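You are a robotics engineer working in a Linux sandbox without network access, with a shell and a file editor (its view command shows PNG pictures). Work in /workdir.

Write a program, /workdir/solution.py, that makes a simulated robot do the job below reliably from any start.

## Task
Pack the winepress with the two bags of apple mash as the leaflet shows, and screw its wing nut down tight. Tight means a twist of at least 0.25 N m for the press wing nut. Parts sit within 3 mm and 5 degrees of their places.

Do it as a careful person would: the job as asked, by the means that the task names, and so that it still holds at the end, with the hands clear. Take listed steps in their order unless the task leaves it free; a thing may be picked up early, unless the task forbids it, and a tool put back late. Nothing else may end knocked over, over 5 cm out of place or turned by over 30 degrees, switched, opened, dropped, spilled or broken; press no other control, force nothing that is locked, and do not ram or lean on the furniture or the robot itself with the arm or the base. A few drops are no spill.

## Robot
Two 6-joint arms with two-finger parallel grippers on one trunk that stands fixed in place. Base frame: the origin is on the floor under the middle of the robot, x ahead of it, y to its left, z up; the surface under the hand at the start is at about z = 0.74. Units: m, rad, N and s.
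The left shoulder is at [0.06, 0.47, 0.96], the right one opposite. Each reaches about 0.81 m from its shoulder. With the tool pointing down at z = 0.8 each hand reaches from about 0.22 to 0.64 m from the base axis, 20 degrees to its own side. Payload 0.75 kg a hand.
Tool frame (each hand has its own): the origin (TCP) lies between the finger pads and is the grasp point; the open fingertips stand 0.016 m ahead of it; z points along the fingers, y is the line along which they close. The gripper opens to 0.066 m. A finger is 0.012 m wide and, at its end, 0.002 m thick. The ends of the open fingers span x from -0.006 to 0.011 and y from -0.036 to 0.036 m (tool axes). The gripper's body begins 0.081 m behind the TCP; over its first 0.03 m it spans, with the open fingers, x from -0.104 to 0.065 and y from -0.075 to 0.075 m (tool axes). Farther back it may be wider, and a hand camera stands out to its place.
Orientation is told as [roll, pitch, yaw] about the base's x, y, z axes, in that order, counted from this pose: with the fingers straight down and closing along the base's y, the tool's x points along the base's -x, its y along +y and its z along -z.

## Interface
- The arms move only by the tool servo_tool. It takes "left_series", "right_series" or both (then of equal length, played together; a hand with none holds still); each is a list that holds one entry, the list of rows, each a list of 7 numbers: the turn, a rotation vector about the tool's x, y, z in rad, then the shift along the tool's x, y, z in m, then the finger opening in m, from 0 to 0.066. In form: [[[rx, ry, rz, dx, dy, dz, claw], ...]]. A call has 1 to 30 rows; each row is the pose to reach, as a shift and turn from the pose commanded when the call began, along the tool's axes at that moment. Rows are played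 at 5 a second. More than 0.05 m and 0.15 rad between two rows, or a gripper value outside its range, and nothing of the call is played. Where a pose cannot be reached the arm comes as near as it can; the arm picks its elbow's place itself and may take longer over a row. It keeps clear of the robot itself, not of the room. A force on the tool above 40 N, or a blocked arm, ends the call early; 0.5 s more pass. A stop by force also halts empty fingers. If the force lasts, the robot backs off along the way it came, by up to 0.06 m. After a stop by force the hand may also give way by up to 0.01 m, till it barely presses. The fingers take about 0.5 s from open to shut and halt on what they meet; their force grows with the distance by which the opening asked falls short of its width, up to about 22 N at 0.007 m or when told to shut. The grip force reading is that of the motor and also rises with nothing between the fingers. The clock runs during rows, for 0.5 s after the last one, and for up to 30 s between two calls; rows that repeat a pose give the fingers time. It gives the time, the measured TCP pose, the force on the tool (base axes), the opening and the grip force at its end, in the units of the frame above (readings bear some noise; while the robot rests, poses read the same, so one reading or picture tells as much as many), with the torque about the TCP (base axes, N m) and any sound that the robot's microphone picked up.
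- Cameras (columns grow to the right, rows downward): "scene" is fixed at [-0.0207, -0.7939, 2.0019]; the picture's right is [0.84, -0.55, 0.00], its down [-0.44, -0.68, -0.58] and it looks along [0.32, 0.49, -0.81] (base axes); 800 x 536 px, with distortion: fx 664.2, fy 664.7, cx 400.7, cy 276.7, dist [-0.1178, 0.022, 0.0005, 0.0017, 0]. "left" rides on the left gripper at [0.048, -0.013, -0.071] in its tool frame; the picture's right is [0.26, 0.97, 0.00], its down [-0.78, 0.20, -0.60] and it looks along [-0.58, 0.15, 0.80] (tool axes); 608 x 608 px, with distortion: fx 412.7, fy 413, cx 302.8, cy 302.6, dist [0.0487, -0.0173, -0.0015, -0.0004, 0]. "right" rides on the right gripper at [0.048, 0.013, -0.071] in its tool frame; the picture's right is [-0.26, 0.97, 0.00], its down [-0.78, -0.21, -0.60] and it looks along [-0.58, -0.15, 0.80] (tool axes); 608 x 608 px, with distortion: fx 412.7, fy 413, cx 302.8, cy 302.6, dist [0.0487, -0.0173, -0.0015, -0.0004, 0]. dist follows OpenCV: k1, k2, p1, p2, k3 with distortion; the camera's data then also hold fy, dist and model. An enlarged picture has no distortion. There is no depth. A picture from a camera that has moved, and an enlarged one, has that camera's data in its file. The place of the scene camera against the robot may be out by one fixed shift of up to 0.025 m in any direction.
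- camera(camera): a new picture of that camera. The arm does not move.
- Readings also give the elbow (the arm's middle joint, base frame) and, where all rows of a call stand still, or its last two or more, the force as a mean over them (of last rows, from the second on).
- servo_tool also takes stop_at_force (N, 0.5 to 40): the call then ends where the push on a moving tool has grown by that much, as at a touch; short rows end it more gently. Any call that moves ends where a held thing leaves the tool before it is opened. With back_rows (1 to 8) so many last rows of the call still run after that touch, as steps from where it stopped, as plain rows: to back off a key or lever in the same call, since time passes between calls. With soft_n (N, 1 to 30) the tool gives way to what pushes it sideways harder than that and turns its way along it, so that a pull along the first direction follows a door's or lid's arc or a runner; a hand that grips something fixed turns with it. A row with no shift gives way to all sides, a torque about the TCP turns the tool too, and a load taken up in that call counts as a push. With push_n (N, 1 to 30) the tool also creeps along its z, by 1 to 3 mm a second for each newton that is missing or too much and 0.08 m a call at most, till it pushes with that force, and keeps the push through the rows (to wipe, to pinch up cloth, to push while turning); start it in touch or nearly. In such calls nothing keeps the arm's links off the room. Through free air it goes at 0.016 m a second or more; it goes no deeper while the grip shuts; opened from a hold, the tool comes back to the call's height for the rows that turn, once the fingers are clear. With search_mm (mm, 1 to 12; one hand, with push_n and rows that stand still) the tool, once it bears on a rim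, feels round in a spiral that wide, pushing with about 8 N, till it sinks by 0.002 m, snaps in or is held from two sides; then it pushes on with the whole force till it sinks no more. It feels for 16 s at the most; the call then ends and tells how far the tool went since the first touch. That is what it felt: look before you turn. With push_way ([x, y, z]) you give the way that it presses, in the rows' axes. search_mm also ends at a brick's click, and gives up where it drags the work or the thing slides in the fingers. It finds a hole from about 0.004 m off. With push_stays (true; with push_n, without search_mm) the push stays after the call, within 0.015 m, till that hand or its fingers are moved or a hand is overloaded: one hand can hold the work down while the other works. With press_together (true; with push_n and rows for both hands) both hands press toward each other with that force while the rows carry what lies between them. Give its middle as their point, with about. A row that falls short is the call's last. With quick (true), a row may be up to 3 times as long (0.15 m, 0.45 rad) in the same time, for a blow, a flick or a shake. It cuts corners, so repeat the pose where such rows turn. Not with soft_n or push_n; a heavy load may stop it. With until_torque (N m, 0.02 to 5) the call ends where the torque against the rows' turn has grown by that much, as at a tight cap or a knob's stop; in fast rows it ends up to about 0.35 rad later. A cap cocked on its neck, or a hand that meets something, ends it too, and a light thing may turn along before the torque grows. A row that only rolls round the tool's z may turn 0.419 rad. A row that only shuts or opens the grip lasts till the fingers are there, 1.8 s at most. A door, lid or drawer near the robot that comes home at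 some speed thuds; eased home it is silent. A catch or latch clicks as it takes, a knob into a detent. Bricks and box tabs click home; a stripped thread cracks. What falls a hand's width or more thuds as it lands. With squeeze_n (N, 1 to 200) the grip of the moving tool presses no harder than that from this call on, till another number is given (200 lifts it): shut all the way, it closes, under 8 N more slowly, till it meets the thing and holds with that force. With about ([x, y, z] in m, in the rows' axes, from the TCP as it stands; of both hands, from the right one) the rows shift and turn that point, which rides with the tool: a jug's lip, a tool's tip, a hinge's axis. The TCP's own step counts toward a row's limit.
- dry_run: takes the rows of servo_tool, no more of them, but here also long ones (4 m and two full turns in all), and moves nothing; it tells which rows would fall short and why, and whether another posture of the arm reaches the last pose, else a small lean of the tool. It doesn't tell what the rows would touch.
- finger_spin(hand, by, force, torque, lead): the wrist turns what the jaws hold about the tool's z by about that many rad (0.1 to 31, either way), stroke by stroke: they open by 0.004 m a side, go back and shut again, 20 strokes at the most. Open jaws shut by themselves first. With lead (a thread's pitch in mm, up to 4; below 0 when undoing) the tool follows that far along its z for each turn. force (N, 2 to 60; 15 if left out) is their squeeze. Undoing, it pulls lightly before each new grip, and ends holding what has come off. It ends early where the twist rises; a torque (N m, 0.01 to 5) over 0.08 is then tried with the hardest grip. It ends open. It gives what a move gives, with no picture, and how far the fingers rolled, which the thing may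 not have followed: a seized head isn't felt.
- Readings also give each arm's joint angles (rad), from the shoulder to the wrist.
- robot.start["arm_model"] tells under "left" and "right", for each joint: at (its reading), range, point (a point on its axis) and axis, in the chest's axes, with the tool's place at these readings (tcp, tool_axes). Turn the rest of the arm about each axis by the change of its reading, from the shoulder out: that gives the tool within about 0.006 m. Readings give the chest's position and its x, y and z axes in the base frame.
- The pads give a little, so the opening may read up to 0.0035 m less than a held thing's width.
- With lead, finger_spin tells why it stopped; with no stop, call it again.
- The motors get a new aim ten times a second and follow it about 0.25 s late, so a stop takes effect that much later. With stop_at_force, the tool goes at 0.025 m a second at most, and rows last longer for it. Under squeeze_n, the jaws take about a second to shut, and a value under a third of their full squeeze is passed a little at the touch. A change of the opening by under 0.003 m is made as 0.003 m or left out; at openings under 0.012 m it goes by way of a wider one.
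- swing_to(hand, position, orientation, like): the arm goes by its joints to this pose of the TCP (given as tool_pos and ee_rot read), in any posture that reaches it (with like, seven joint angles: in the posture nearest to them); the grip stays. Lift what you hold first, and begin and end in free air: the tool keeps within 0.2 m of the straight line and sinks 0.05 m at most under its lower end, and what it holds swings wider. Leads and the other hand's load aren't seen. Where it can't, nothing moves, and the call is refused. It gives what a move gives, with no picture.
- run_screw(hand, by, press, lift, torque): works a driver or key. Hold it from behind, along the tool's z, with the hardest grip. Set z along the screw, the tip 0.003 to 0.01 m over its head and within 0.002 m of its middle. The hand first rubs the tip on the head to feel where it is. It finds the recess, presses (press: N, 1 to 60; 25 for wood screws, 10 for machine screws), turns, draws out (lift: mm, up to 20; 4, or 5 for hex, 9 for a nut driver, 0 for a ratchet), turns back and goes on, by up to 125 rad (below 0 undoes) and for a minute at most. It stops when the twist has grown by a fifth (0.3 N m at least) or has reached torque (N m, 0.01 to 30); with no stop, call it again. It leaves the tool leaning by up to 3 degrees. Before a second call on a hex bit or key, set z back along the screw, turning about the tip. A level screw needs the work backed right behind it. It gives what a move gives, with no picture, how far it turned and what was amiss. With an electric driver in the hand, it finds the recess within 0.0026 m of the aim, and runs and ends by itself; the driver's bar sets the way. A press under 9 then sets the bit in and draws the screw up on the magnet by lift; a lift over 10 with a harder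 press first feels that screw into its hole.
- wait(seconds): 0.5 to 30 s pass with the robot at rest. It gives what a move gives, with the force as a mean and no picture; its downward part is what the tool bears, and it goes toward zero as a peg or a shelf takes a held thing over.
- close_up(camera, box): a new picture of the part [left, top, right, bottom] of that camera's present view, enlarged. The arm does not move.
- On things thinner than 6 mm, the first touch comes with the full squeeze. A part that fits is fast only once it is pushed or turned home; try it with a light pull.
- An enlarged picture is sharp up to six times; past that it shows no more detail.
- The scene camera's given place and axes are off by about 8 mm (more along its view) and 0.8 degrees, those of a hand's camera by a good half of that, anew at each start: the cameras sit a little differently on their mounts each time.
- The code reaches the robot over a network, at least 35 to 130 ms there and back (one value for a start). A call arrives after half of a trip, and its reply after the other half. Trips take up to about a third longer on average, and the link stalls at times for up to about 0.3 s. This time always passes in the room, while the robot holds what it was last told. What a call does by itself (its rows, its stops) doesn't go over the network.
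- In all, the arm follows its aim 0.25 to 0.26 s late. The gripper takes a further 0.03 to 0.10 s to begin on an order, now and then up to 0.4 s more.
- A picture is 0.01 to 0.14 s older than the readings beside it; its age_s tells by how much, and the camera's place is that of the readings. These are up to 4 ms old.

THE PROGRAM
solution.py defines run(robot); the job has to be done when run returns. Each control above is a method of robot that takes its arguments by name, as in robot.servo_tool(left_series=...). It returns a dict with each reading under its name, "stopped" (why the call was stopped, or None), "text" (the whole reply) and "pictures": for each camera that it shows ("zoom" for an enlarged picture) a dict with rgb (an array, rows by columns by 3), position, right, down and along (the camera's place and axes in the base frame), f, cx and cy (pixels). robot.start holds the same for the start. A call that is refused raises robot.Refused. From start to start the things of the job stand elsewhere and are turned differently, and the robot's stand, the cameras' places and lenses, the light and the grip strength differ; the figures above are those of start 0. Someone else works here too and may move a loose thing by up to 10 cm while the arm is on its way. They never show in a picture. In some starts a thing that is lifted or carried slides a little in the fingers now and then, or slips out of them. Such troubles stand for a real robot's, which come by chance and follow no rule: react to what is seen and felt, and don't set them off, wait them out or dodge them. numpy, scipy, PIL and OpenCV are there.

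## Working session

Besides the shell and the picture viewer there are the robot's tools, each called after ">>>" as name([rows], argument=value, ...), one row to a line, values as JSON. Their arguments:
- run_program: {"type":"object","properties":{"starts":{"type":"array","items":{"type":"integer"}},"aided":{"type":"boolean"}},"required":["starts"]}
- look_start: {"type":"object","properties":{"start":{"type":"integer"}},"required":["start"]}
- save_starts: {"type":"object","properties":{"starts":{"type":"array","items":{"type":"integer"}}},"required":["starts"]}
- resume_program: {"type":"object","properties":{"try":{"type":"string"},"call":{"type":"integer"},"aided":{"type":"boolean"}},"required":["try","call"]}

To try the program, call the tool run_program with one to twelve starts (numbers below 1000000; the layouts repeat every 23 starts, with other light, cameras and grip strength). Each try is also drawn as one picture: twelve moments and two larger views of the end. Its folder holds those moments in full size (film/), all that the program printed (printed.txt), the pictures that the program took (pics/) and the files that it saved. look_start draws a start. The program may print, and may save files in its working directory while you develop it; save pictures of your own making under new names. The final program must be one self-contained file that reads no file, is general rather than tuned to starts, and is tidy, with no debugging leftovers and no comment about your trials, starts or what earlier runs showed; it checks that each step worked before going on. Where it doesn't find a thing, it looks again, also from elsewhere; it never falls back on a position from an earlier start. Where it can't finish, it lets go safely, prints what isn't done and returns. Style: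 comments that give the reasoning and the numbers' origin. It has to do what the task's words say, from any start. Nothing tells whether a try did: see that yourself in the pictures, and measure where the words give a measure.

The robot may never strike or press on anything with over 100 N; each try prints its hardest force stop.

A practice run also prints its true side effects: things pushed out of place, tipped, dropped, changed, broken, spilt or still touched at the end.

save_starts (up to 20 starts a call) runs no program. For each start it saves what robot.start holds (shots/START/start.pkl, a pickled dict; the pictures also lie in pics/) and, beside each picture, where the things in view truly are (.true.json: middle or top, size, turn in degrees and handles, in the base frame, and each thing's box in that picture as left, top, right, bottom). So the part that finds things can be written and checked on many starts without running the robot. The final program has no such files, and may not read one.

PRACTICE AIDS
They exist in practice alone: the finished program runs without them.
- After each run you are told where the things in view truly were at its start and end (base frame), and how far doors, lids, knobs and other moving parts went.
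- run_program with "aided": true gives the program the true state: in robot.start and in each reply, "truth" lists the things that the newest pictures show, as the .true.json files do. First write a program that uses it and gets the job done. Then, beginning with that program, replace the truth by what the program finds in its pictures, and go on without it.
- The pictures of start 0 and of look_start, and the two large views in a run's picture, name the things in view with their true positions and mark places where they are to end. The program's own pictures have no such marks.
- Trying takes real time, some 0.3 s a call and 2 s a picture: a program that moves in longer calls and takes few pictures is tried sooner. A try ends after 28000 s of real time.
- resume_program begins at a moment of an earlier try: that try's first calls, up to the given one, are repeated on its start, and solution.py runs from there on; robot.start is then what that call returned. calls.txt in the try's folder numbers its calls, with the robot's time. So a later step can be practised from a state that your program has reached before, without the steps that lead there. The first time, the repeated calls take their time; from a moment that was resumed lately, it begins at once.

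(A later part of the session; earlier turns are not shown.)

```bash
cd /workdir && cat src/65_plan.py src/75_crank.py
```

```text
# ---------------------------------------------------------------- choosing grasps

LOOK = 70 * MM                      # the hand looks at a part from this far back along its fingers
LIFT = 18 * MM
ROOMY, NARROW = 14 * MM, 5 * MM     # how much wider than a part the fingers open, with and without room


def backed(tools, by):
    return tools @ flat(z=-by)


def strain(arm, tools, reserve=0.0):
    """What it costs the arm to take up all of these poses [pose, grasp]: nothing well inside its
    range, more with a nearly straight elbow or wrist, where friction tells most, and inf beyond."""
    q = arm.joints(np.array(tools))
    cost = (np.maximum(1.1 - q[..., 2], 0) / 0.4) ** 2 + (np.maximum(0.6 - q[..., 4], 0) / 0.35) ** 2
    cost += (np.maximum(0.8 - q[..., 2], 0) / 0.12) ** 2
    cost += (np.maximum(abs(q[..., 5]) - 2.6, 0) / 0.3) ** 2 + (np.maximum(q[..., 4] - 1.8, 0) / 0.3) ** 2
    steady = abs(np.diff(q, axis=0)).max(-1).max(0) < 1.5
    return np.where(reachable(q, reserve).all(0) & steady, cost.max(0), np.inf)


def tightness(gap):
    return np.inf if gap < 0 else 4 * max(1 - gap / (5 * MM), 0) ** 2 + 6 * (gap < SNUG)


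def lift_of(kind):
    return LIFT + (24 * MM if kind is PINS else 0)      # a pin's prongs have to leave their holes


def leaning(tools, most):
    """What it costs that the hand leans: the part pivots sooner, and a camera that gets down to the
    level of the fingertips sees little. It stands 30 degrees off the fingers, towards the tool's x."""
    lean, sight = (np.arccos(np.clip(-tools[..., 2, :3] @ way, -1, 1)) for way in (UP, (-0.5, 0, 0.87)))
    return np.where(lean < most, 0.7 * (lean / (40 * DEG)) ** 2 + (np.maximum(sight - 55 * DEG, 0) / (18 * DEG)) ** 2, np.inf)


def pick_strain(arm, kind, tools):
    return strain(arm, [backed(tools, LOOK), tools, shifted(tools, lift_of(kind) * UP)]) + leaning(tools, 90 * DEG)


def rest_cost(arm, kind, attitude):
    """What it costs to set a part down so with each grasp; the hand's body has to stay clear of the table."""
    tools = pose(rot=attitude) @ kind.grasps
    clear = carry(tools, arm.palm.corners)[..., 2].min(1) > (kind.shape.corners @ attitude[2]).min() + 12 * MM
    return np.where(clear, leaning(tools, 70 * DEG), np.inf)


def place_strain(arm, place, turned_by, grasps, reserve=0.0):
    tools = [place.target(turned_by, out, up) @ grasps for out, up in (*place.kind.way, (0, 0))]
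    twists = (15 * DEG, 30 * DEG, 45 * DEG) if place.kind is NUTS else ()       # to start its thread
    tools += [place.target(turned_by - twist) @ grasps for twist in twists]
    return strain(arm, tools + [backed(tools[-1], LOOK)], reserve) + leaning(tools[0], (62 + 12 * reserve) * DEG)


def reach_gap(room, kind, at, grasp, opening):
    """The least gap as open fingers go to or come from a part at this pose."""
    q = room.arm.joints(np.array([backed(at @ grasp, by) for by in (0, 0.012, 0.03, 0.05, LOOK)]))
    return room.clearance(q, min(opening, WIDE_OPEN), between_fingers=[Body(kind.shape, at)], far=6 * MM).min()


def place_gap(room, place, turned_by, grasp, width):
    kind = place.kind
    tools = np.array([place.target(turned_by, out, up) @ grasp for out, up in (*kind.way, (0, 0))])
    gap = room.clearance(between(room.arm.joints(tools), 0.04), width, far=6 * MM).min()
    return gap if gap < -2 * MM else min(gap, reach_gap(room, kind, place.target(turned_by), grasp, width + NARROW))


def cheapest(offers, surcharge, tries=150):
    """The (cost, offer) with the least sum of its known cost and a surcharge that is slow to work out."""
    best = np.inf, None
    for cost, *offer in sorted(offers, key=lambda o: o[0])[:tries]:
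        if cost >= best[0]:
            break
        best = min(best, (cost + surcharge(*offer), offer), key=lambda b: b[0])
    return best


class Planner:
    """Weighs the ways of bringing one of some things to one of some places."""

    def __init__(self, bench, things, places, doubt=0):
        """`doubt` scatters the grasps' costs, so that one that has failed is not chosen again and again."""
        self.bench, self.things, self.places, self.kind = bench, things, places, places[0].kind
        self.costs = self.kind.costs + doubt * bench.chance.random(len(self.kind.costs))
        self.place_cost, self.pick_cost = lru_cache(None)(self.place_cost), lru_cache(None)(self.pick_cost)
        # For each arm and grasp that can serve a place: (cost, arm, grasp's number, place, turn).
        self.endings, self.meant = [], None
        for arm in bench.arms:
            for place in places:
                for turned_by in place.turns:
                    costs = self.costs + place_strain(arm, place, turned_by, self.kind.grasps)
                    self.endings += [(costs[k], arm, k, place, turned_by) for k in np.flatnonzero((costs < np.inf) & self.kind.true)]

    def place_cost(self, arm, k, place, turned_by):
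        room = self.bench.room(arm, [t for t in self.things if t.place is place or t is arm.load])
        return tightness(place_gap(room, place, turned_by, self.kind.grasps[k], self.kind.widths[k]))

    def pick_cost(self, arm, k, thing):
        room, kind = self.bench.room(arm, [thing]), self.kind
        return tightness(reach_gap(room, kind, thing.pose, kind.grasps[k], kind.widths[k] + NARROW + 2 * MM))

    def pick(self, limit):
        """(arm, grasp's number, thing): for one move if that costs less than the limit, else for the first of two,
        between which the part is set down nearer to the press or changes hands. The part and its
        place are chosen so that the next part can still reach the other place."""
        kind = self.kind
        strains = {(arm, thing): np.where(kind.usual | (not thing.upright), pick_strain(arm, kind, thing.pose @ kind.grasps), np.inf)
                   for arm in self.bench.arms for thing in self.things}

        def surcharge(arm, k, thing, place, turned_by):
            cost = self.place_cost(arm, k, place, turned_by)
            return cost if cost == np.inf else cost + self.pick_cost(arm, k, thing)

        taken = {thing.place for thing in self.things}
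        moves = {(thing, place): cheapest([(cost + 0.5 * strains[arm, thing][k], arm, k, thing, place, turned_by)
                                           for cost, arm, k, to, turned_by in self.endings if to is place], surcharge, tries=250)
                 for thing in self.things for place in self.places if thing.place is place or place not in taken and not thing.place}
        cheap = {pair: cost for pair, (cost, _) in moves.items() if cost < limit}
        if cheap:
            pair = min(cheap, key=lambda pair: 1.1 * cheap[pair] + min([20] + [cheap[p] for p in cheap if not {*p} & {*pair}]))
            self.meant = pair[1]
            return moves[pair][1][:3]
        resting = np.min([rest_cost(self.bench.arms[0], kind, attitude) + index // 2 * 2 for index, (attitude, _) in enumerate(kind.rests)], 0)
        offers = [(self.costs[k] + min(resting[k], 8) + 0.5 * costs[k], arm, k, thing)
                  for (arm, thing), costs in strains.items() for k in np.flatnonzero(costs < np.inf)]
        return cheapest(offers, self.pick_cost, tries=600)[1]

    def place(self, arm):
        """(place, turn) for the part as it now lies in the hand, or None."""
        grasp, room = inv(arm.grip), self.bench.room(arm, [arm.load])
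        taken = {thing.place for thing in self.things if thing is not arm.load}
        offers = [(place_strain(arm, place, turned_by, grasp[None], 0.6)[0] + 5 * (place is not self.meant), place, turned_by)
                  for place in self.places if place not in taken for turned_by in place.turns]
        return cheapest(offers, lambda place, turned_by: tightness(place_gap(room, place, turned_by, grasp, arm.width) + 2 * MM))[1]

    def free_spots(self, arm, attitude, fall):
        """Poses on the table, with their costs, at which this hand can set its load down in that way."""
        kind, area, berth = self.kind, self.bench.area, (25 if self.kind is PINS else 10) * MM
        x, y, yaw = (v.ravel() for v in np.meshgrid(np.arange(area[0] + 0.04, 0.66, 0.02), np.arange(-0.45, 0.45, 0.02),
                                                    np.arange(24) * 15 * DEG))
        # Where the fingertips reach lower than the part, it is let go that much above the table.
        tips = np.vstack([apply(tip.pose, tip.shape.corners) for tip in arm.fingers(inv(arm.grip), FINGER_TIPS, width=arm.width + ROOMY)])
        foot = np.r_[(attitude @ kind.shape.middle)[:2], min((kind.shape.corners @ attitude[2]).min(), (tips @ attitude[2]).min() - 3 * MM)]
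        poses = pose(np.c_[x, y, np.full(x.size, TABLE)], about(2, yaw)) @ pose(-foot, attitude)
        costs = pick_strain(arm, kind, poses @ inv(arm.grip))
        costs += 2 * norm(poses[:, :2, 3] - arm.load.pose[:2, 3]) + 3 * norm(poses[:, :2, 3] - self.bench.press.pose[:2, 3])
        poses, costs = poses[costs < np.inf], costs[costs < np.inf]
        for points in (kind.shape.cloud(30 * MM)[::4], kind.shape.cloud(14 * MM)):
            spread = carry(poses, np.vstack([points, apply(fall, points)]))
            free = (spread[..., 0].min(1) > area[0] + 0.02) & (gaps_to(spread, self.bench.bodies([arm.load]), berth + MM) > berth)
            poses, costs = poses[free], costs[free]
        # There has to be room above too: under the dish a part would fit, but not the hand.
        roomy = norm(carry(poses @ fall, kind.shape.middle[None])[:, 0, :2] - self.bench.press.pose[:2, 3]) > 0.12 + berth
        return poses[roomy], costs[roomy]

    def stopover(self, arm, attitude, fall):
        """A free spot where the held part can be set down and taken up again for its place. Failing
        that, the one most easily reached, from where it can be moved on once more; or None."""
        kind, room, (poses, down) = self.kind, self.bench.room(arm), self.free_spots(arm, attitude, fall)
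        landed = poses @ fall

        @lru_cache(None)
        def set_down(n):
            return tightness(reach_gap(room, kind, poses[n], inv(arm.grip), arm.width + ROOMY))

        def surcharge(n, taker, k):
            if set_down(n) == np.inf:
                return np.inf
            opening = kind.widths[k] + ROOMY
            return set_down(n) + tightness(reach_gap(self.bench.room(taker, [arm.load]), kind, landed[n], kind.grasps[k], opening))

        onward, served = [], 0
        for cost, taker, k, place, turned_by in sorted(self.endings, key=lambda ending: ending[0]):
            if served == 20 or not len(poses) or landed[0, 2, 2] > 0.9 and not kind.usual[k]:
                continue
            costs = cost + down + pick_strain(taker, kind, landed @ kind.grasps[k])
            if (costs < np.inf).any() and self.place_cost(taker, k, place, turned_by) < np.inf:
                costs += self.place_cost(taker, k, place, turned_by)
                onward += [(costs[n], n, taker, k) for n in np.argsort(costs)[:120:4] if costs[n] < np.inf]
                served += 1
        nearer = [(down[n], n) for n in np.argsort(down)[::7]]
        offer = cheapest(onward, surcharge, tries=400)[1] or cheapest(nearer, set_down, tries=400)[1]
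        return offer and poses[offer[0]]

    def meeting(self, giver):
        """(pose in mid-air, grasp's number) for the other hand to take the part over, or None.
        Best is a grasp with which it can go on to a place; else one with which it can stand it up."""
        kind, taker, chance = self.kind, giver.twin, np.random.default_rng(0)
        spots = chance.uniform((0.24, -0.12, TABLE + 0.16), (0.5, 0.12, TABLE + 0.5), (12000, 3))
        given = pose(spots, Rotation.from_quat(chance.normal(size=(len(spots), 4))).as_matrix())
        giving = strain(giver, [given, backed(given, LOOK)]) + 5 * (spots[:, 2] - TABLE)
        given, giving = given[giving < np.inf], giving[giving < np.inf]
        poses, onward = given @ giver.grip, np.where(kind.usual & kind.true, kind.costs + 12, np.inf)
        for cost, arm, k, place, turned_by in sorted(self.endings, key=lambda ending: ending[0])[:300]:
            if arm is taker and kind.usual[k]:
                onward[k] = min(onward[k], cost + self.place_cost(arm, k, place, turned_by))
        onward += leaning(kind.grasps, 90 * DEG)

        def surcharge(n, k):
            cost = 0
            for arm, grasp, width, other, tool in ((taker, kind.grasps[k], kind.widths[k], giver, given[n]),
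                                                   (giver, inv(giver.grip), giver.width, taker, poses[n] @ kind.grasps[k])):
                hand = other.bodies(other.joints(tool), kind.widths[k] if other is taker else None)
                room = Room(arm, self.bench.bodies([giver.load]) + hand, self.bench.area)
                cost += 2 * tightness(reach_gap(room, kind, poses[n], grasp, width + NARROW + 2 * MM) - MM)
            return cost

        offers = []
        for k in np.flatnonzero(onward < np.inf):
            taken = poses @ kind.grasps[k]
            costs = onward[k] + giving + strain(taker, [backed(taken, LOOK), taken])
            offers += [(costs[n], n, k) for n in np.argsort(costs)[:9:4] if costs[n] < np.inf]
        offer = cheapest(offers, surcharge, tries=600)[1]
        return offer and (poses[offer[0]], offer[1])


# ---------------------------------------------------------------- screwing the nut down

WING = 24.9 * MM                    # height of the wings' axis above the nut's underside
LEVER = 42 * MM                     # where the finger pushes a wing: just inside its knob
PITCH = 1.8 * MM                    # of the spindle's thread
SEAT = TABLE + 206 * MM             # top of the upper blocks
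STROKE_END = 60 * DEG               # a stroke runs from 60 degrees before the near side to 120 after it
TIGHT = 0.40                        # N m: well over the 0.25 asked, and short of dragging the blocks round


class Crank:
    """Turns the nut by pushing a wing round with the shut fingertips, half a turn at a stroke and
    always on the side towards the arm. The press is too far off for a hand to stand upright over
    it, but this way the hand may lean. `way` is 1 to screw down and -1 to undo; angles count from
    the far side of the spindle and fall as the finger goes on."""

    def __init__(self, bench, nut, way):
        self.bench, self.nut, self.way, self.height = bench, nut, way, nut.pose[2, 3]
        self.axis, offers = bench.press.pose[:3, 3] * (1, 1, 0), []
        for arm in bench.arms:
            self.heading = np.arctan2(*(self.axis - arm.base[:3, 3])[1::-1])
            for lean in np.arange(0, 53, 4):
                for roll in np.arange(0, 360, 45):
                    self.rot = about(2, self.heading) @ about(1, -lean * DEG) @ DOWN @ about(2, roll * DEG)
                    tools = self.tools(STROKE_END + np.arange(-1, 16) * 15 * DEG)
                    tools = np.vstack([tools, backed(tools[::-1], 50 * MM)])
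                    cost = strain(arm, tools[:, None])[0] + (lean / 30) ** 2 + abs(arm.joints(tools)[0, 5]) / 10
                    if cost < np.inf and carry(tools, arm.palm.corners)[..., 2].min() > self.height + 20 * MM:
                        offers.append((cost, arm, self.rot, self.heading))
        if not offers:
            raise Trouble("no hand reaches round the wing nut")
        _, self.arm, self.rot, self.heading = min(offers, key=lambda offer: offer[0])
        self.idle = []              # (angle, twist read) while the nut runs freely: the arm's own friction

    def wing(self, angles):
        """The direction of a wing at these angles, and the way back along its path."""
        axes = about(2, self.heading + self.way * np.asarray(angles))
        return axes[..., 0], self.way * axes[..., 1]

    def tools(self, angles):
        """The tool's poses that touch a wing at these angles from behind, 12 mm from the tip.
        There the wing's axis and the fingers' are 12 mm apart."""
        out = self.wing(angles)[0]
        touch = self.axis + LEVER * out + (self.height + WING) * UP - self.way * 12 * MM * unit(np.cross(self.rot[:, 2], out))
        return pose(touch - self.rot @ (PAD[0], 0, 2 * MM), self.rot)

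    def see_nut(self, angles):
        """Find the nut's height and turn, from above both ends of the stroke."""
        bench, arm, nut, views = self.bench, self.arm, self.nut, []
        for angle in angles:
            bench.travel(arm, arm.joints(backed(self.tools(STROKE_END + angle), 70 * MM)))
            views += bench.views_of_press(arm, nut)
        results = []
        for yaw in np.arange(9) * 20 * DEG:
            nut.expect(flat(*self.axis[:2], self.height, yaw), spread_of(0.5, 3, 0.5, 10))
            results.append((np.prod(support(fit(views, [nut], (10, 4, 1.5)), nut)), nut.pose))
        nut.expect(max(results, key=lambda result: result[0])[1])
        self.height = nut.pose[2, 3]
        if support(fit(views, [nut], (1.5,)), nut)[1] < 0.55:
            bench.lose(nut)
            raise Trouble("the wing nut is not seen on the spindle")

    def begin(self):
        self.bench.park(self.arm.twin)
        self.arm.opening = 0
        self.see_nut((0, np.pi))
        self.engage()

    def finish(self):
        self.disengage()
        self.see_nut((np.pi, 0))

    def engage(self):
        """Come down well behind the wing that is next."""
        arm, wing = self.arm, self.way * (yaw_of(self.nut.pose) - self.heading)
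        self.angle = STROKE_END + (wing - STROKE_END - 10 * DEG) % np.pi + 45 * DEG
        arm.slide_to(backed(self.tools(self.angle), 50 * MM), 0.5)
        arm.slide_to(self.tools(self.angle), 0.25, free=False)
        self.advance(30 * DEG)

    def disengage(self):
        self.arm.slide_to(self.tools(self.angle + 25 * DEG), 0.15, free=False)
        self.arm.slide_to(backed(self.arm.tool(self.arm.goal), 50 * MM), 0.4)

    def advance(self, by, force=0.0, **options):
        """Move the finger on from where it is, with `force` on top. Returns how far it went."""
        arm, before = self.arm, self.angle
        path = arm.joints(self.tools(np.linspace(before, before - by, int(by / (8 * DEG)) + 2)[1:]))
        arm.follow(path - force * jacobian(path[-1]).T @ self.wing(before - by)[1] / STIFFNESS, 0.2, free=False, **options)
        angles = before + np.arange(-by / DEG - 20, 20, 0.25) * DEG
        self.angle = angles[norm((self.tools(angles) - arm.tool())[:, :3, 3]).argmin()]
        return before - self.angle

    def push(self, by, force=0.0, **options):
        """Push the wing on, beginning a new stroke if need be. Returns how far it went, and the twist read."""
        if self.angle < STROKE_END + 5 * DEG:
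            self.disengage()
            self.engage()
        went = self.advance(min(by, self.angle - STROKE_END + 5 * DEG), force, **options)
        self.height = max(self.height - self.way * PITCH * went / (2 * np.pi), SEAT)
        self.nut.expect(flat(*self.axis[:2], self.height, self.heading + self.way * self.angle))
        return went, LEVER * self.arm.force @ self.wing(self.angle)[1]

    def edge_on(self):
        """Go on in steps so short that the arm can't strip the thread, pushing harder by degrees
        where the nut holds back. Yields how far each went, and the twist less the arm's friction."""
        force = 0.0
        for _ in range(240):
            went, twist = self.push(6 * DEG, force)
            nearby = [idle for angle, idle in self.idle if abs(angle - self.angle) < 25 * DEG]
            yield went, twist - np.clip(np.median(nearby or [0.2]), 0.1, 0.3)
            force = force + 1.5 if went < 3.5 * DEG else max(force - 1.5 * (went > 6 * DEG), 0)
            if force > 30:
                raise Trouble("the finger is stuck at the wing nut")
        raise Trouble("the wing nut does not come tight")

    def screw_down(self):
        self.begin()
        # Till the last turn the steps are long, with a stop in case the pile is higher than it should be.
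        while self.height > SEAT + 1.2 * PITCH:
            _, twist = self.push(40 * DEG, stop_at_force=15)
            self.idle.append((self.angle, twist))
        twist = next(twist for went, twist in self.edge_on() if twist > TIGHT and went < 6 * DEG)
        self.finish()
        if self.height > SEAT + 3 * MM:
            raise Trouble("the wing nut is held up above the blocks")
        return twist

    def undo(self, height):
        self.begin()
        loose = max(self.height, SEAT) + PITCH / 6
        next(step for step in self.edge_on() if self.height > loose)
        while self.height < height:
            self.push(40 * DEG, stop_at_force=15)
        self.finish()
```

```bash
cd /workdir && cat src/70_bench.py
```

```text
# ---------------------------------------------------------------- knowing where everything is

def spread_of(across, up, tilt, yaw):
    return np.array([across * MM, across * MM, up * MM, tilt * DEG, tilt * DEG, yaw * DEG])


def as_hiders(bodies):
    return [Body(body.shape, body.pose) for body in bodies]


def loosen(views, spot):
    """Let a fit correct these hand cameras by what the arm's model may be out, a hand's length away."""
    for view in views:
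        view.camera.expect(view.camera.guess, spread_of(1.5, 1.5, 0.3, 0.3), pose(spot))


class Bench:
    """The work top as the program knows it. The press, where the scene camera first sees it, fixes
    the frame; each arm is then calibrated against the press."""

    def __init__(self, robot):
        self.robot, self.arms = robot, [Arm(robot, name) for name in ("left", "right")]
        self.arms[0].twin, self.arms[1].twin = self.arms[::-1]
        self.scene = Node(stated_pose(robot.start["pictures"]["scene"]))
        self.fixtures, self.things, self.chance = [], [], np.random.default_rng(0)
        self.mishaps, self.lost = [], []        # spots at which something went wrong, and parts lost sight of

    def bodies(self, without=()):
        return self.fixtures + [thing for thing in self.things if thing not in without]

    def room(self, arm, without=(), alone=True):
        return Room(arm, self.bodies([*without, arm.load]) + ([] if alone else arm.twin.bodies()), self.area)

    # -- moving about

    def travel(self, arm, goal, berth=WIDE):
        arm.fix, arm.watching = np.eye(4), False
        for q in self.room(arm, alone=False).route(goal, berth):
            arm.follow([q], 0.35 if arm.load else 0.8)

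    def park(self, arm):
        if abs(arm.goal - arm.parked).max() > 0.1:
            self.travel(arm, arm.parked)

    def viewpoints(self, arm, spot, distances, berth, also=()):
        """Clear postures in which the hand's camera sees a spot, above the fingers in its picture."""
        count, chance, room = 1500, self.chance, self.room(arm, alone=False)
        away = unit(chance.normal(0, 0.6, (count, 3)) + UP + unit(arm.base[:3, 3] - spot) * 0.6)
        right = unit(np.cross(away, chance.normal(size=(count, 3))))
        cameras = pose(spot + away * chance.uniform(*distances, (count, 1)),
                       np.stack([right, np.cross(right, away), -away], -1) @ about(0, -14 * DEG))
        tools = cameras @ inv(arm.mount)
        q = arm.joints(tools)[(strain(arm, [tools, tools]) < 0.5) & (tools[:, 2, 2] < -0.4)][:160]
        room.bodies += also
        return q[room.clearance(q, arm.opening, fine=False, far=berth + MM) > berth] if len(q) else q

    def watch(self, arm, targets):
        """One picture tells a held part's distance poorly, and the fingers hide much of it. So post the
        other hand where it sees most of the part at these poses, and across this hand's line of sight."""
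        watcher, shape, tools = arm.twin, arm.load.shape, targets @ inv(arm.grip)
        hands = [arm.bodies(arm.joints(tool)) for tool in (*tools, backed(tools[-1], LOOK))]
        spot, points = apply(targets[-1], shape.middle), shape.cloud(shape.radius / 5)
        watcher.opening = WIDE_OPEN
        options = self.viewpoints(watcher, spot, (0.17, 0.27), 0.025, sum(hands, []))

        def merit(q):
            eye = (watcher.tool(q) @ watcher.mount)[:3, 3]
            shown = [np.mean(trace([Body(shape, at), *hand, *self.bodies([arm.load])], eye, unit(apply(at, points) - eye))[1] == 0)
                     for at, hand in list(zip(targets, hands))[-2:]]
            return sum(shown) * norm(np.cross(unit(eye - spot), unit((tools[-1] @ arm.mount)[:3, 3] - spot))) / norm(eye - spot)

        if len(options):
            self.travel(watcher, max(options, key=merit))
            watcher.watching = True

    # -- pictures

    def overview(self, sharp=False):
        """The scene camera's view; a sharp one is pieced together from four enlarged quarters."""
        whole = self.robot.camera(camera="scene")["pictures"]["scene"]
        height, width = whole["rgb"].shape[:2]
        boxes = [[int(v) for v in (x * width, y * height, (x + 0.51) * width, (y + 0.51) * height)]
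                 for x in (0, 0.49) for y in (0, 0.49)] if sharp else []
        view = stitched(whole, [self.robot.close_up(camera="scene", box=box)["pictures"]["zoom"] for box in boxes], self.scene)
        view.blockers = [body for arm in self.arms for body in arm.bodies()]
        view.gain = view.focal * MM / (self.scene.pose[2, 3] - TABLE) * 0.8
        return view

    def look(self, arm, spot):
        """The hand camera's view, from where the arm's model puts it."""
        view = View(self.robot.camera(camera=arm.name)["pictures"][arm.name], Node(arm.tool() @ arm.mount))
        view.riders, view.blockers = arm.fingers(inv(arm.mount)), arm.twin.bodies()
        view.gain = view.focal * MM / max(norm(spot - view.camera.pose[:3, 3]), 0.09)
        return view

    def refit(self, views, spot, across, thing=None, within=0.16):
        """Fit the loose parts near a spot to the hand's views. The arm's own error is taken up by
        the parts, so that they are right as seen from this hand."""
        near = [t for t in self.things if t is thing or not t.place and norm(t.middle - spot) < within]
        for t in near:
            t.expect(t.pose, spread_of(across, 1.3, 0.5, across) if t.upright and not self.held(t) else spread_of(*[across] * 4))
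        every = fit(views, self.bodies(), (2 * across, across, 2))
        for t in near:
            count, share = support(every, t)
            t.expect(t.pose if count > 25 and share > 0.55 else t.guess)
        return every

    def locate(self, thing, views, across):
        count, share = support(self.refit(views, thing.middle, across, thing), thing)
        if count < 12 or share < 0.55:
            self.lose(thing)
            raise Trouble(f"the {thing.kind.name} is not where it was")

    def views_of_press(self, arm, doubtful=None):
        """This hand's view and the watching one's, their cameras corrected against the press. The arm's model
        is good to about 0.7 mm at the fingertips. The parts in the press may have been nudged, so they are fitted too."""
        lookers, views = [arm] + [arm.twin] * arm.twin.watching, []
        for looker, slack in zip(lookers, (0.7, 1.5)):
            looker.fix = np.eye(4)
            spot = apply(arm.tool(), PAD)
            views.append(self.look(looker, spot))
            views[-1].camera.expect(views[-1].camera.pose, spread_of(slack, slack, 0.25, 0.25), pose(spot))
        seated = {t: t.pose for t in self.things if t.place and t.resting and t is not doubtful}
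        for t, before in seated.items():
            t.expect(t.inspected, spread_of(1.2, 0.05, 0.05, 1))
            t.pose = before
        others = as_hiders(t for t in self.things if t not in seated and t is not arm.load)
        if arm.load:                    # seen by both cameras, it ties them together
            others.append(Body(arm.load.shape, arm.tool() @ arm.grip, spread_of(2, 2, 2, 2), arm.load.rough))
        every = fit(views, [*self.fixtures, *seated, *others], (5, 2))
        for t, before in seated.items():
            count, share = support(every, t)
            t.expect(t.pose if count > 60 and share > 0.7 else before)
        arm.fix = views[0].camera.pose @ inv(views[0].camera.guess)
        for view in views:
            view.camera.expect(view.camera.pose)
        return views

    def see_load(self, arm, views):
        """Find how the held part lies in the hand. The pads fix it across the closing line, but it may slide
        along them and pivot. It is expected where it was last known for sure, unless another pose is plainly better."""
        tool, load, sure = arm.tool(), arm.load, len(views) > 1
        hiders = as_hiders(self.bodies([load]))

        def tried(start, slack, reaches):
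            body = Body(load.shape, tool @ arm.gripped, rough=load.rough)
            body.expect(body.pose, np.array([slack * MM, 0.7 * MM, slack * MM, DEG, 1.5 * slack * DEG, 2 * DEG]), tool @ pose(PAD))
            body.pose = tool @ start
            count, share = support(fit(views, [body] + hiders, reaches), body)
            return share * min(count / 20, 1), inv(tool) @ body.pose

        share, grip = tried(arm.grip, 2.5 if sure else 1.5, (4, 1.5))
        if share < min(arm.grip_seen - 0.06, 0.85):
            pivots = [pose(PAD) @ pose(rot=about(1, angle * DEG)) @ pose(-PAD) @ arm.grip for angle in (0, 10, -10, 20, -20)]
            other = max((tried(start, 5, (10, 5, 1.5)) for start in pivots), key=lambda result: result[0])
            if other[0] > max(share + 0.06, 0.62):
                (share, grip), sure = other, True
        if share > 0.5:
            arm.grip, arm.grip_seen, arm.gripped = grip, share, grip if sure else arm.gripped
        load.expect(tool @ arm.grip)
        return share > 0.5

    def inspect(self, thing, views):
        """Fit a part that has been put in: once level on its seat, which gives the sharper answer,
        and once free. It rests on its seat unless the free fit matches clearly better."""
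        seated = flat(*thing.middle[:2], thing.place.frame[2, 3], yaw_of(thing.pose)) @ pose(-thing.shape.middle * (1, 1, 0))
        results = []
        for at, spread, bonus in ((seated, spread_of(3, 0.1, 0.1, 3), 0.1), (thing.pose, spread_of(3, 3, 3, 3), 0)):
            thing.expect(at, spread)
            results.append((support(fit(views, self.bodies(), (7, 3, 1.5)), thing)[1] + bonus, bonus > 0, thing.pose))
        share, level, at = max(results, key=lambda result: result[0])
        thing.expect(at)
        thing.inspected = at
        thing.resting = level or thing.kind is NUTS and at[2, 3] < seated[2, 3]      # it may be some way down its thread
        if share < 0.6:
            self.lose(thing)
        return share >= 0.6

    def undisturbed(self):
        """Whether the scene camera shows no bare table where a loose part should lie."""
        view = self.overview()
        # The scene camera's error moves the outlines by some millimetres, so only table well clear of anything counts.
        green = ndimage.minimum_filter(colour_chances(view.rgb)[..., GREEN], int(12 * view.gain) | 1)
        for thing in (t for t in self.things if not t.place and t.kind is not PINS):
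            pixels = view.project(apply(thing.pose, thing.shape.cloud(9 * MM)))
            pixels = pixels[view.inside(pixels)]
            pixels = pixels[trace([thing] + view.hiders, self.scene.pose[:3, 3], view.rays(pixels))[1] == 0].round().astype(int)
            if len(pixels) > 10 and green[pixels[:, 1], pixels[:, 0]].mean() > 0.55:
                return False
        return True

    # -- when something is not where it was

    def missing(self, kind):
        return kind.count - sum(thing.kind is kind for thing in self.things)

    def held(self, thing):
        return any(arm.load is thing for arm in self.arms)

    def lose(self, thing):
        if self.held(thing):
            return
        self.things.remove(thing)
        self.mishaps.append(thing.middle)
        self.lost.append(thing)
        for pin in [t for t in self.things if thing.kind is HOLDERS and t.kind is PINS and norm(t.middle - thing.middle) < 0.05]:
            self.things.remove(pin)

    def survey(self):
        """Strike out the loose parts that the scene camera no longer shows, then look for all that
        is missing: where it was last seen, where the scene camera hints, and all round the press."""
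        for arm in self.arms:
            self.park(arm)
        view, ring = self.overview(sharp=True), [about(2, angle) @ (0.15, 0, 0) for angle in np.arange(6) * 60 * DEG]
        for thing in [t for t in self.things if not t.place and t.kind is not PINS]:
            trial = Body(thing.shape, thing.pose, spread_of(5, 1, 1, 4), thing.rough)
            count, share = support(fit([view], [trial] + as_hiders(self.bodies([thing])), (8, 4)), trial)
            if count > 12 and share < 0.6:
                self.lose(thing)
        evidence, seen = Evidence(view, self.bodies(), self.area), []
        top = apply(self.press.pose, (0, 0, 0.13))
        hints = [spot for kind in filter(self.missing, KINDS) for spot in evidence.leads(kind.shape)]
        below = [np.r_[spot[:2], TABLE + 0.02] for spot in self.mishaps]
        if any(norm((spot - top)[:2]) < 0.16 and spot[2] > TABLE + 0.06 for spot in self.mishaps):
            self.check_press()
        for spot in hints[:1] + below + hints[1:] + [top, *apply(self.press.pose, ring)]:
            if any(map(self.missing, KINDS)) and all(norm(spot - other) > 0.05 for other in seen):
                self.examine(spot)
                seen.append(spot)
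        self.mishaps, self.lost = [], [thing for thing in self.lost if self.missing(thing.kind)]

    def look_round(self, spot, distances):
        """Up to three views of a spot: from above, and from two sides that differ as much as may be."""
        offers = []
        for arm in self.arms:
            arm.opening = WIDE_OPEN
            options = self.viewpoints(arm, spot, distances, 0.035)
            sides = unit((arm.tool(options) @ arm.mount)[:, :3, 3] - spot)
            steep = sides[:, 2] > min(0.72, np.median(np.r_[sides[:, 2], 0]))
            offers.append((np.sum(sides[:, 2] > 0.72) - 100 * norm(arm.base[:3, 3] - spot), arm, options[steep], sides[steep]))
        _, arm, options, sides = max(offers, key=lambda offer: offer[0])
        self.park(arm.twin)
        views = []
        for _ in range(min(len(options), 3)):
            used = [unit(view.camera.pose[:3, 3] - spot) for view in views]
            self.travel(arm, options[(np.minimum(norm(sides[:, None] - used).min(1), 0.7) if used else sides[:, 2]).argmax()])
            views.append(self.look(arm, spot))
        return views

    def check_press(self):
        """Measure the parts in the press once more, now from above and with no hand in the way."""
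        spot = apply(self.press.pose, (0, 0, 0.13))
        views = self.look_round(spot, (0.19, 0.25))
        self.inspect_all(views, spot)
        for thing in self.things:
            thing.checked = True

    def inspect_all(self, views, spot):
        seated = [t for t in self.things if t.place and t.kind is not NUTS]
        for t in seated:
            t.expect(t.pose, spread_of(2, 0.1, 0.1, 2) if t.resting else spread_of(3, 3, 3, 3))
        loosen(views, spot)
        every = fit(views, self.fixtures + seated + as_hiders(t for t in self.things if t not in seated), (6, 3, 1.5))
        for view in views:
            view.camera.expect(view.camera.pose)
        plain = [t for t in seated if support(every, t)[0] > (40 if t.kind is PINS else 120)]
        for t in seated:
            t.expect(t.pose if t in plain else t.guess)
        for t in plain:
            self.inspect(t, views)

    def examine(self, spot):
        """Add the missing parts that lie near a spot."""
        views = self.look_round(spot, (0.24, 0.32))
        if views:
            self.refit(views, spot, 5)
            self.add_missing(views, spot)

    def add_missing(self, views, spot):
        for kind in KINDS:
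            for _ in range(self.missing(kind)):
                thing = self.make_out(kind, views, spot)
                if thing is None:
                    break
                self.things.append(thing)
                for place in self.vacancies(kind):
                    if offset(kind.shape, thing.pose, place.target(place.nearest_turn(thing.pose))) < (18 if kind is NUTS else 12) * MM:
                        thing.place = place
                        self.inspect(thing, views)
                        break

    def vacancies(self, kind):
        return [p for places in self.steps for p in places if p.kind is kind and not any(t.place is p for t in self.things)]

    def make_out(self, kind, views, spot):
        """The part of this kind that the views show near a spot, lying in any attitude, or None."""
        shape, hiders = kind.shape, as_hiders(self.bodies())
        evidences = [Evidence(view, hiders, self.area) for view in views]
        usual = [place.target(place.turns[0]) for place in self.vacancies(kind)] + [t.pose for t in self.lost if t.kind is kind]
        usual += [t.pose @ hole for t in self.things for hole in HOLES if t.kind is HOLDERS and kind is PINS]
        flips = [pose(shape.middle, about(axis, np.pi)) @ pose(-shape.middle) for axis in range(3)]

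        def tried(at):
            thing = Thing(kind, at)
            thing.expect(at, spread_of(6, 6, 8, 8), pose(thing.middle))
            loosen(views, thing.middle)
            count, share = support(fit(views, [thing] + hiders, (9, 4, 2)), thing)
            points = apply(thing.pose, shape.cloud(shape.radius / 9))[None].astype(np.float32)
            sound = (gaps_to(points[0, :, None], hiders, MM) < -4 * MM).mean() < 0.2
            stray = sum(evidence.cover(shape, points)[0] for evidence in evidences) / (len(views) * shape.radius ** 2)
            for view in views:
                view.camera.expect(view.camera.guess)
            return count * (share - 0.4) * (1 if sound and stray > 0.05 else 0.01), thing, count * (share - 0.6) > 8 and sound and stray > 0.05

        starts = [settled(shape, at) for at in tumbled(shape, evidences, spot, self.chance)]
        starts += [at for at in usual if norm(at[:3, 3] - spot) < 0.2]
        best = max((tried(at) for at in starts), key=lambda result: result[0])
        # The best may still be the wrong way round, or caught on a neighbouring edge.
        jolts = [step(self.chance.normal(0, (0.08 * shape.radius,) * 3 + (0.08, 0.08, 0.2))) for _ in range(10)]
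        for change in flips + jolts:
            best = max(best, tried(settled(shape, best[1].pose @ change)), key=lambda result: result[0])
        _, thing, plain = best
        at = thing.pose @ flips[0] if kind.two_faced and thing.pose[2, 2] < 0 else thing.pose
        middle = apply(at, shape.middle)
        if at[2, 2] > np.cos(5 * DEG) and abs(at[2, 3] - TABLE) < 8 * MM:
            at = pose(middle, about(2, yaw_of(at))) @ pose(-shape.middle)
        thing.expect(at)
        return thing if plain else None

    # -- at the start

    def set_up(self):
        for arm in self.arms:
            arm.anchor()
            arm.follow([arm.parked])
        view = self.overview(sharp=True)
        self.area = table_area(view)
        self.find_fixtures(view)
        self.steps = leaflet_steps(self.press.pose)
        self.find_parts(view)
        views = [view]
        for arm in self.arms:
            self.see_fingers(arm)
            views += self.calibrate(arm)
            self.park(arm)
        # The hands' views also put the loose parts right, and through them the scene camera.
        self.scene.expect(self.scene.pose, spread_of(10, 15, 1, 1.5), self.press.pose)
        for across in (7, 4):
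            self.refit(views, self.press.pose[:3, 3], across, within=1.0)
        self.scene.expect(self.scene.pose)
        self.area = table_area(view)

    def find_fixtures(self, view):
        evidence = Evidence(view, [], self.area)
        found = evidence.matches(PRESS, tries=3)
        if not found or found[0][0] < 0.3:
            raise Trouble("the press is not in sight")
        # Its three feet fit in three ways; the spout and the rib tell which is right.
        options = [Body(PRESS, found[0][1] @ flat(yaw=yaw), spread_of(8, 0.01, 0.01, 8), 0.3 * MM) for yaw in (0, 120 * DEG, -120 * DEG)]
        self.press = max(options, key=lambda body: np.prod(support(fit([view], [body], (12, 6, 4)), body)))
        self.press.expect(self.press.pose)
        evidence.account_for([self.press])
        self.fixtures = [self.press] + [Body(LEAFLET, at) for _, at in evidence.matches(LEAFLET, tries=3)[:1]]

    def find_parts(self, view):
        """The parts that stand upright on the table. The surest go first, and what they account
        for is no longer mistaken for a piece of their neighbours in the second round."""
        for least in (0.45, 0.25):
            evidence, found = Evidence(view, self.bodies(), self.area), []
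            hiders = as_hiders(self.bodies())
            for kind in filter(self.missing, KINDS[:-1]):
                shape = FULL_HOLDER if kind is HOLDERS else kind.shape
                for score, at in evidence.matches(shape, kind.period)[:kind.count + 3]:
                    body = Body(shape, at, spread_of(5, 0.01, 0.01, 6), kind.rough)
                    count, share = support(fit([view], [body] + hiders, (8, 4)), body)
                    found += [(score * share, kind, body.pose)] if count * (share - 0.6) > 3 else []
            for merit, kind, at in sorted(found, key=lambda match: -match[0] * match[1].shape.radius ** 0.5):
                points = apply(at, kind.shape.cloud(9 * MM))[:, None].astype(np.float32)
                if merit > least and self.missing(kind) and (gaps_to(points, self.bodies(), MM) < 0).mean() < 0.1:
                    self.things.append(Thing(kind, at))
        self.things += [Thing(PINS, thing.pose @ hole) for thing in self.things if thing.kind is HOLDERS for hole in HOLES]

    def see_fingers(self, arm):
        """Where the camera sits on the hand, from how it sees the fingertips at two openings."""
        for opening in (0.024, WIDE_OPEN):
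            arm.set_fingers(opening)
            view = self.look(arm, arm.tool()[:3, 3])
            tool = arm.tool()
            tips = arm.fingers(tool, FINGER_TIPS, rough=0.3 * MM)
            view.riders, view.blockers = [], arm.fingers(tool, FINGER_ROOTS)
            results = []
            for depth in (0, 8 * MM, -8 * MM):
                view.camera.expect(tool @ arm.mount @ flat(z=depth), spread_of(7, 7, 0.7, 0.7))
                _, share = support(fit([view], tips, (14, 8, 4, 1.5)), *tips)
                results.append((share, inv(tool) @ view.camera.pose, view.camera.information))
            share, mount, information = max(results, key=lambda result: result[0])
            if share > 0.7:
                arm.sightings.append((None, mount, information))
                arm.calibrate()

    def calibrate(self, arm):
        """Look at the press from postures that differ as much as may be. Until the first looks
        have told otherwise, the hand may be 6 degrees and several centimetres from its readings.
        Returns the views."""
        postures, views = [], []
        for _ in range(14):
            rough = len(postures) < 2
            berth = (0.09, 0.06, 0.04)[min(len(postures), 2)]
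            spot = apply(self.press.pose, (0, 0, 0.07))
            options = self.viewpoints(arm, spot, (0.3, 0.45) if rough else (0.22, 0.4), berth)
            novelty = norm((options[:, None] - np.array(postures or [arm.goal])) * (2, 2, 2, 1, 1, 0.3)).min(1)
            self.travel(arm, options[novelty.argmax() if postures else novelty.argsort()[self.chance.integers(5)]], berth)
            view = self.look(arm, spot)
            view.camera.expect(view.camera.pose, spread_of(*((30, 30, 6, 6) if rough else (10, 10, 2, 2))))
            align(view, self.bodies(), (14 if rough else 5) * DEG, (10 if rough else 3) * DEG)
            count, share = support(fit([view], self.fixtures + as_hiders(self.things), (25, 12, 5, 2)), self.press)
            if count > 100 and share > 0.55:
                arm.sightings.append((arm.q, view.camera.pose, view.camera.information))
                arm.calibrate()
                postures.append(arm.q)
                views.append(view)
            if len(postures) == 7:
                for q, view in zip(postures, views):
                    view.camera.expect(arm.tool(q) @ arm.mount)
                return views
        raise Trouble(f"the {arm.name} hand's camera does not make out the press")
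```

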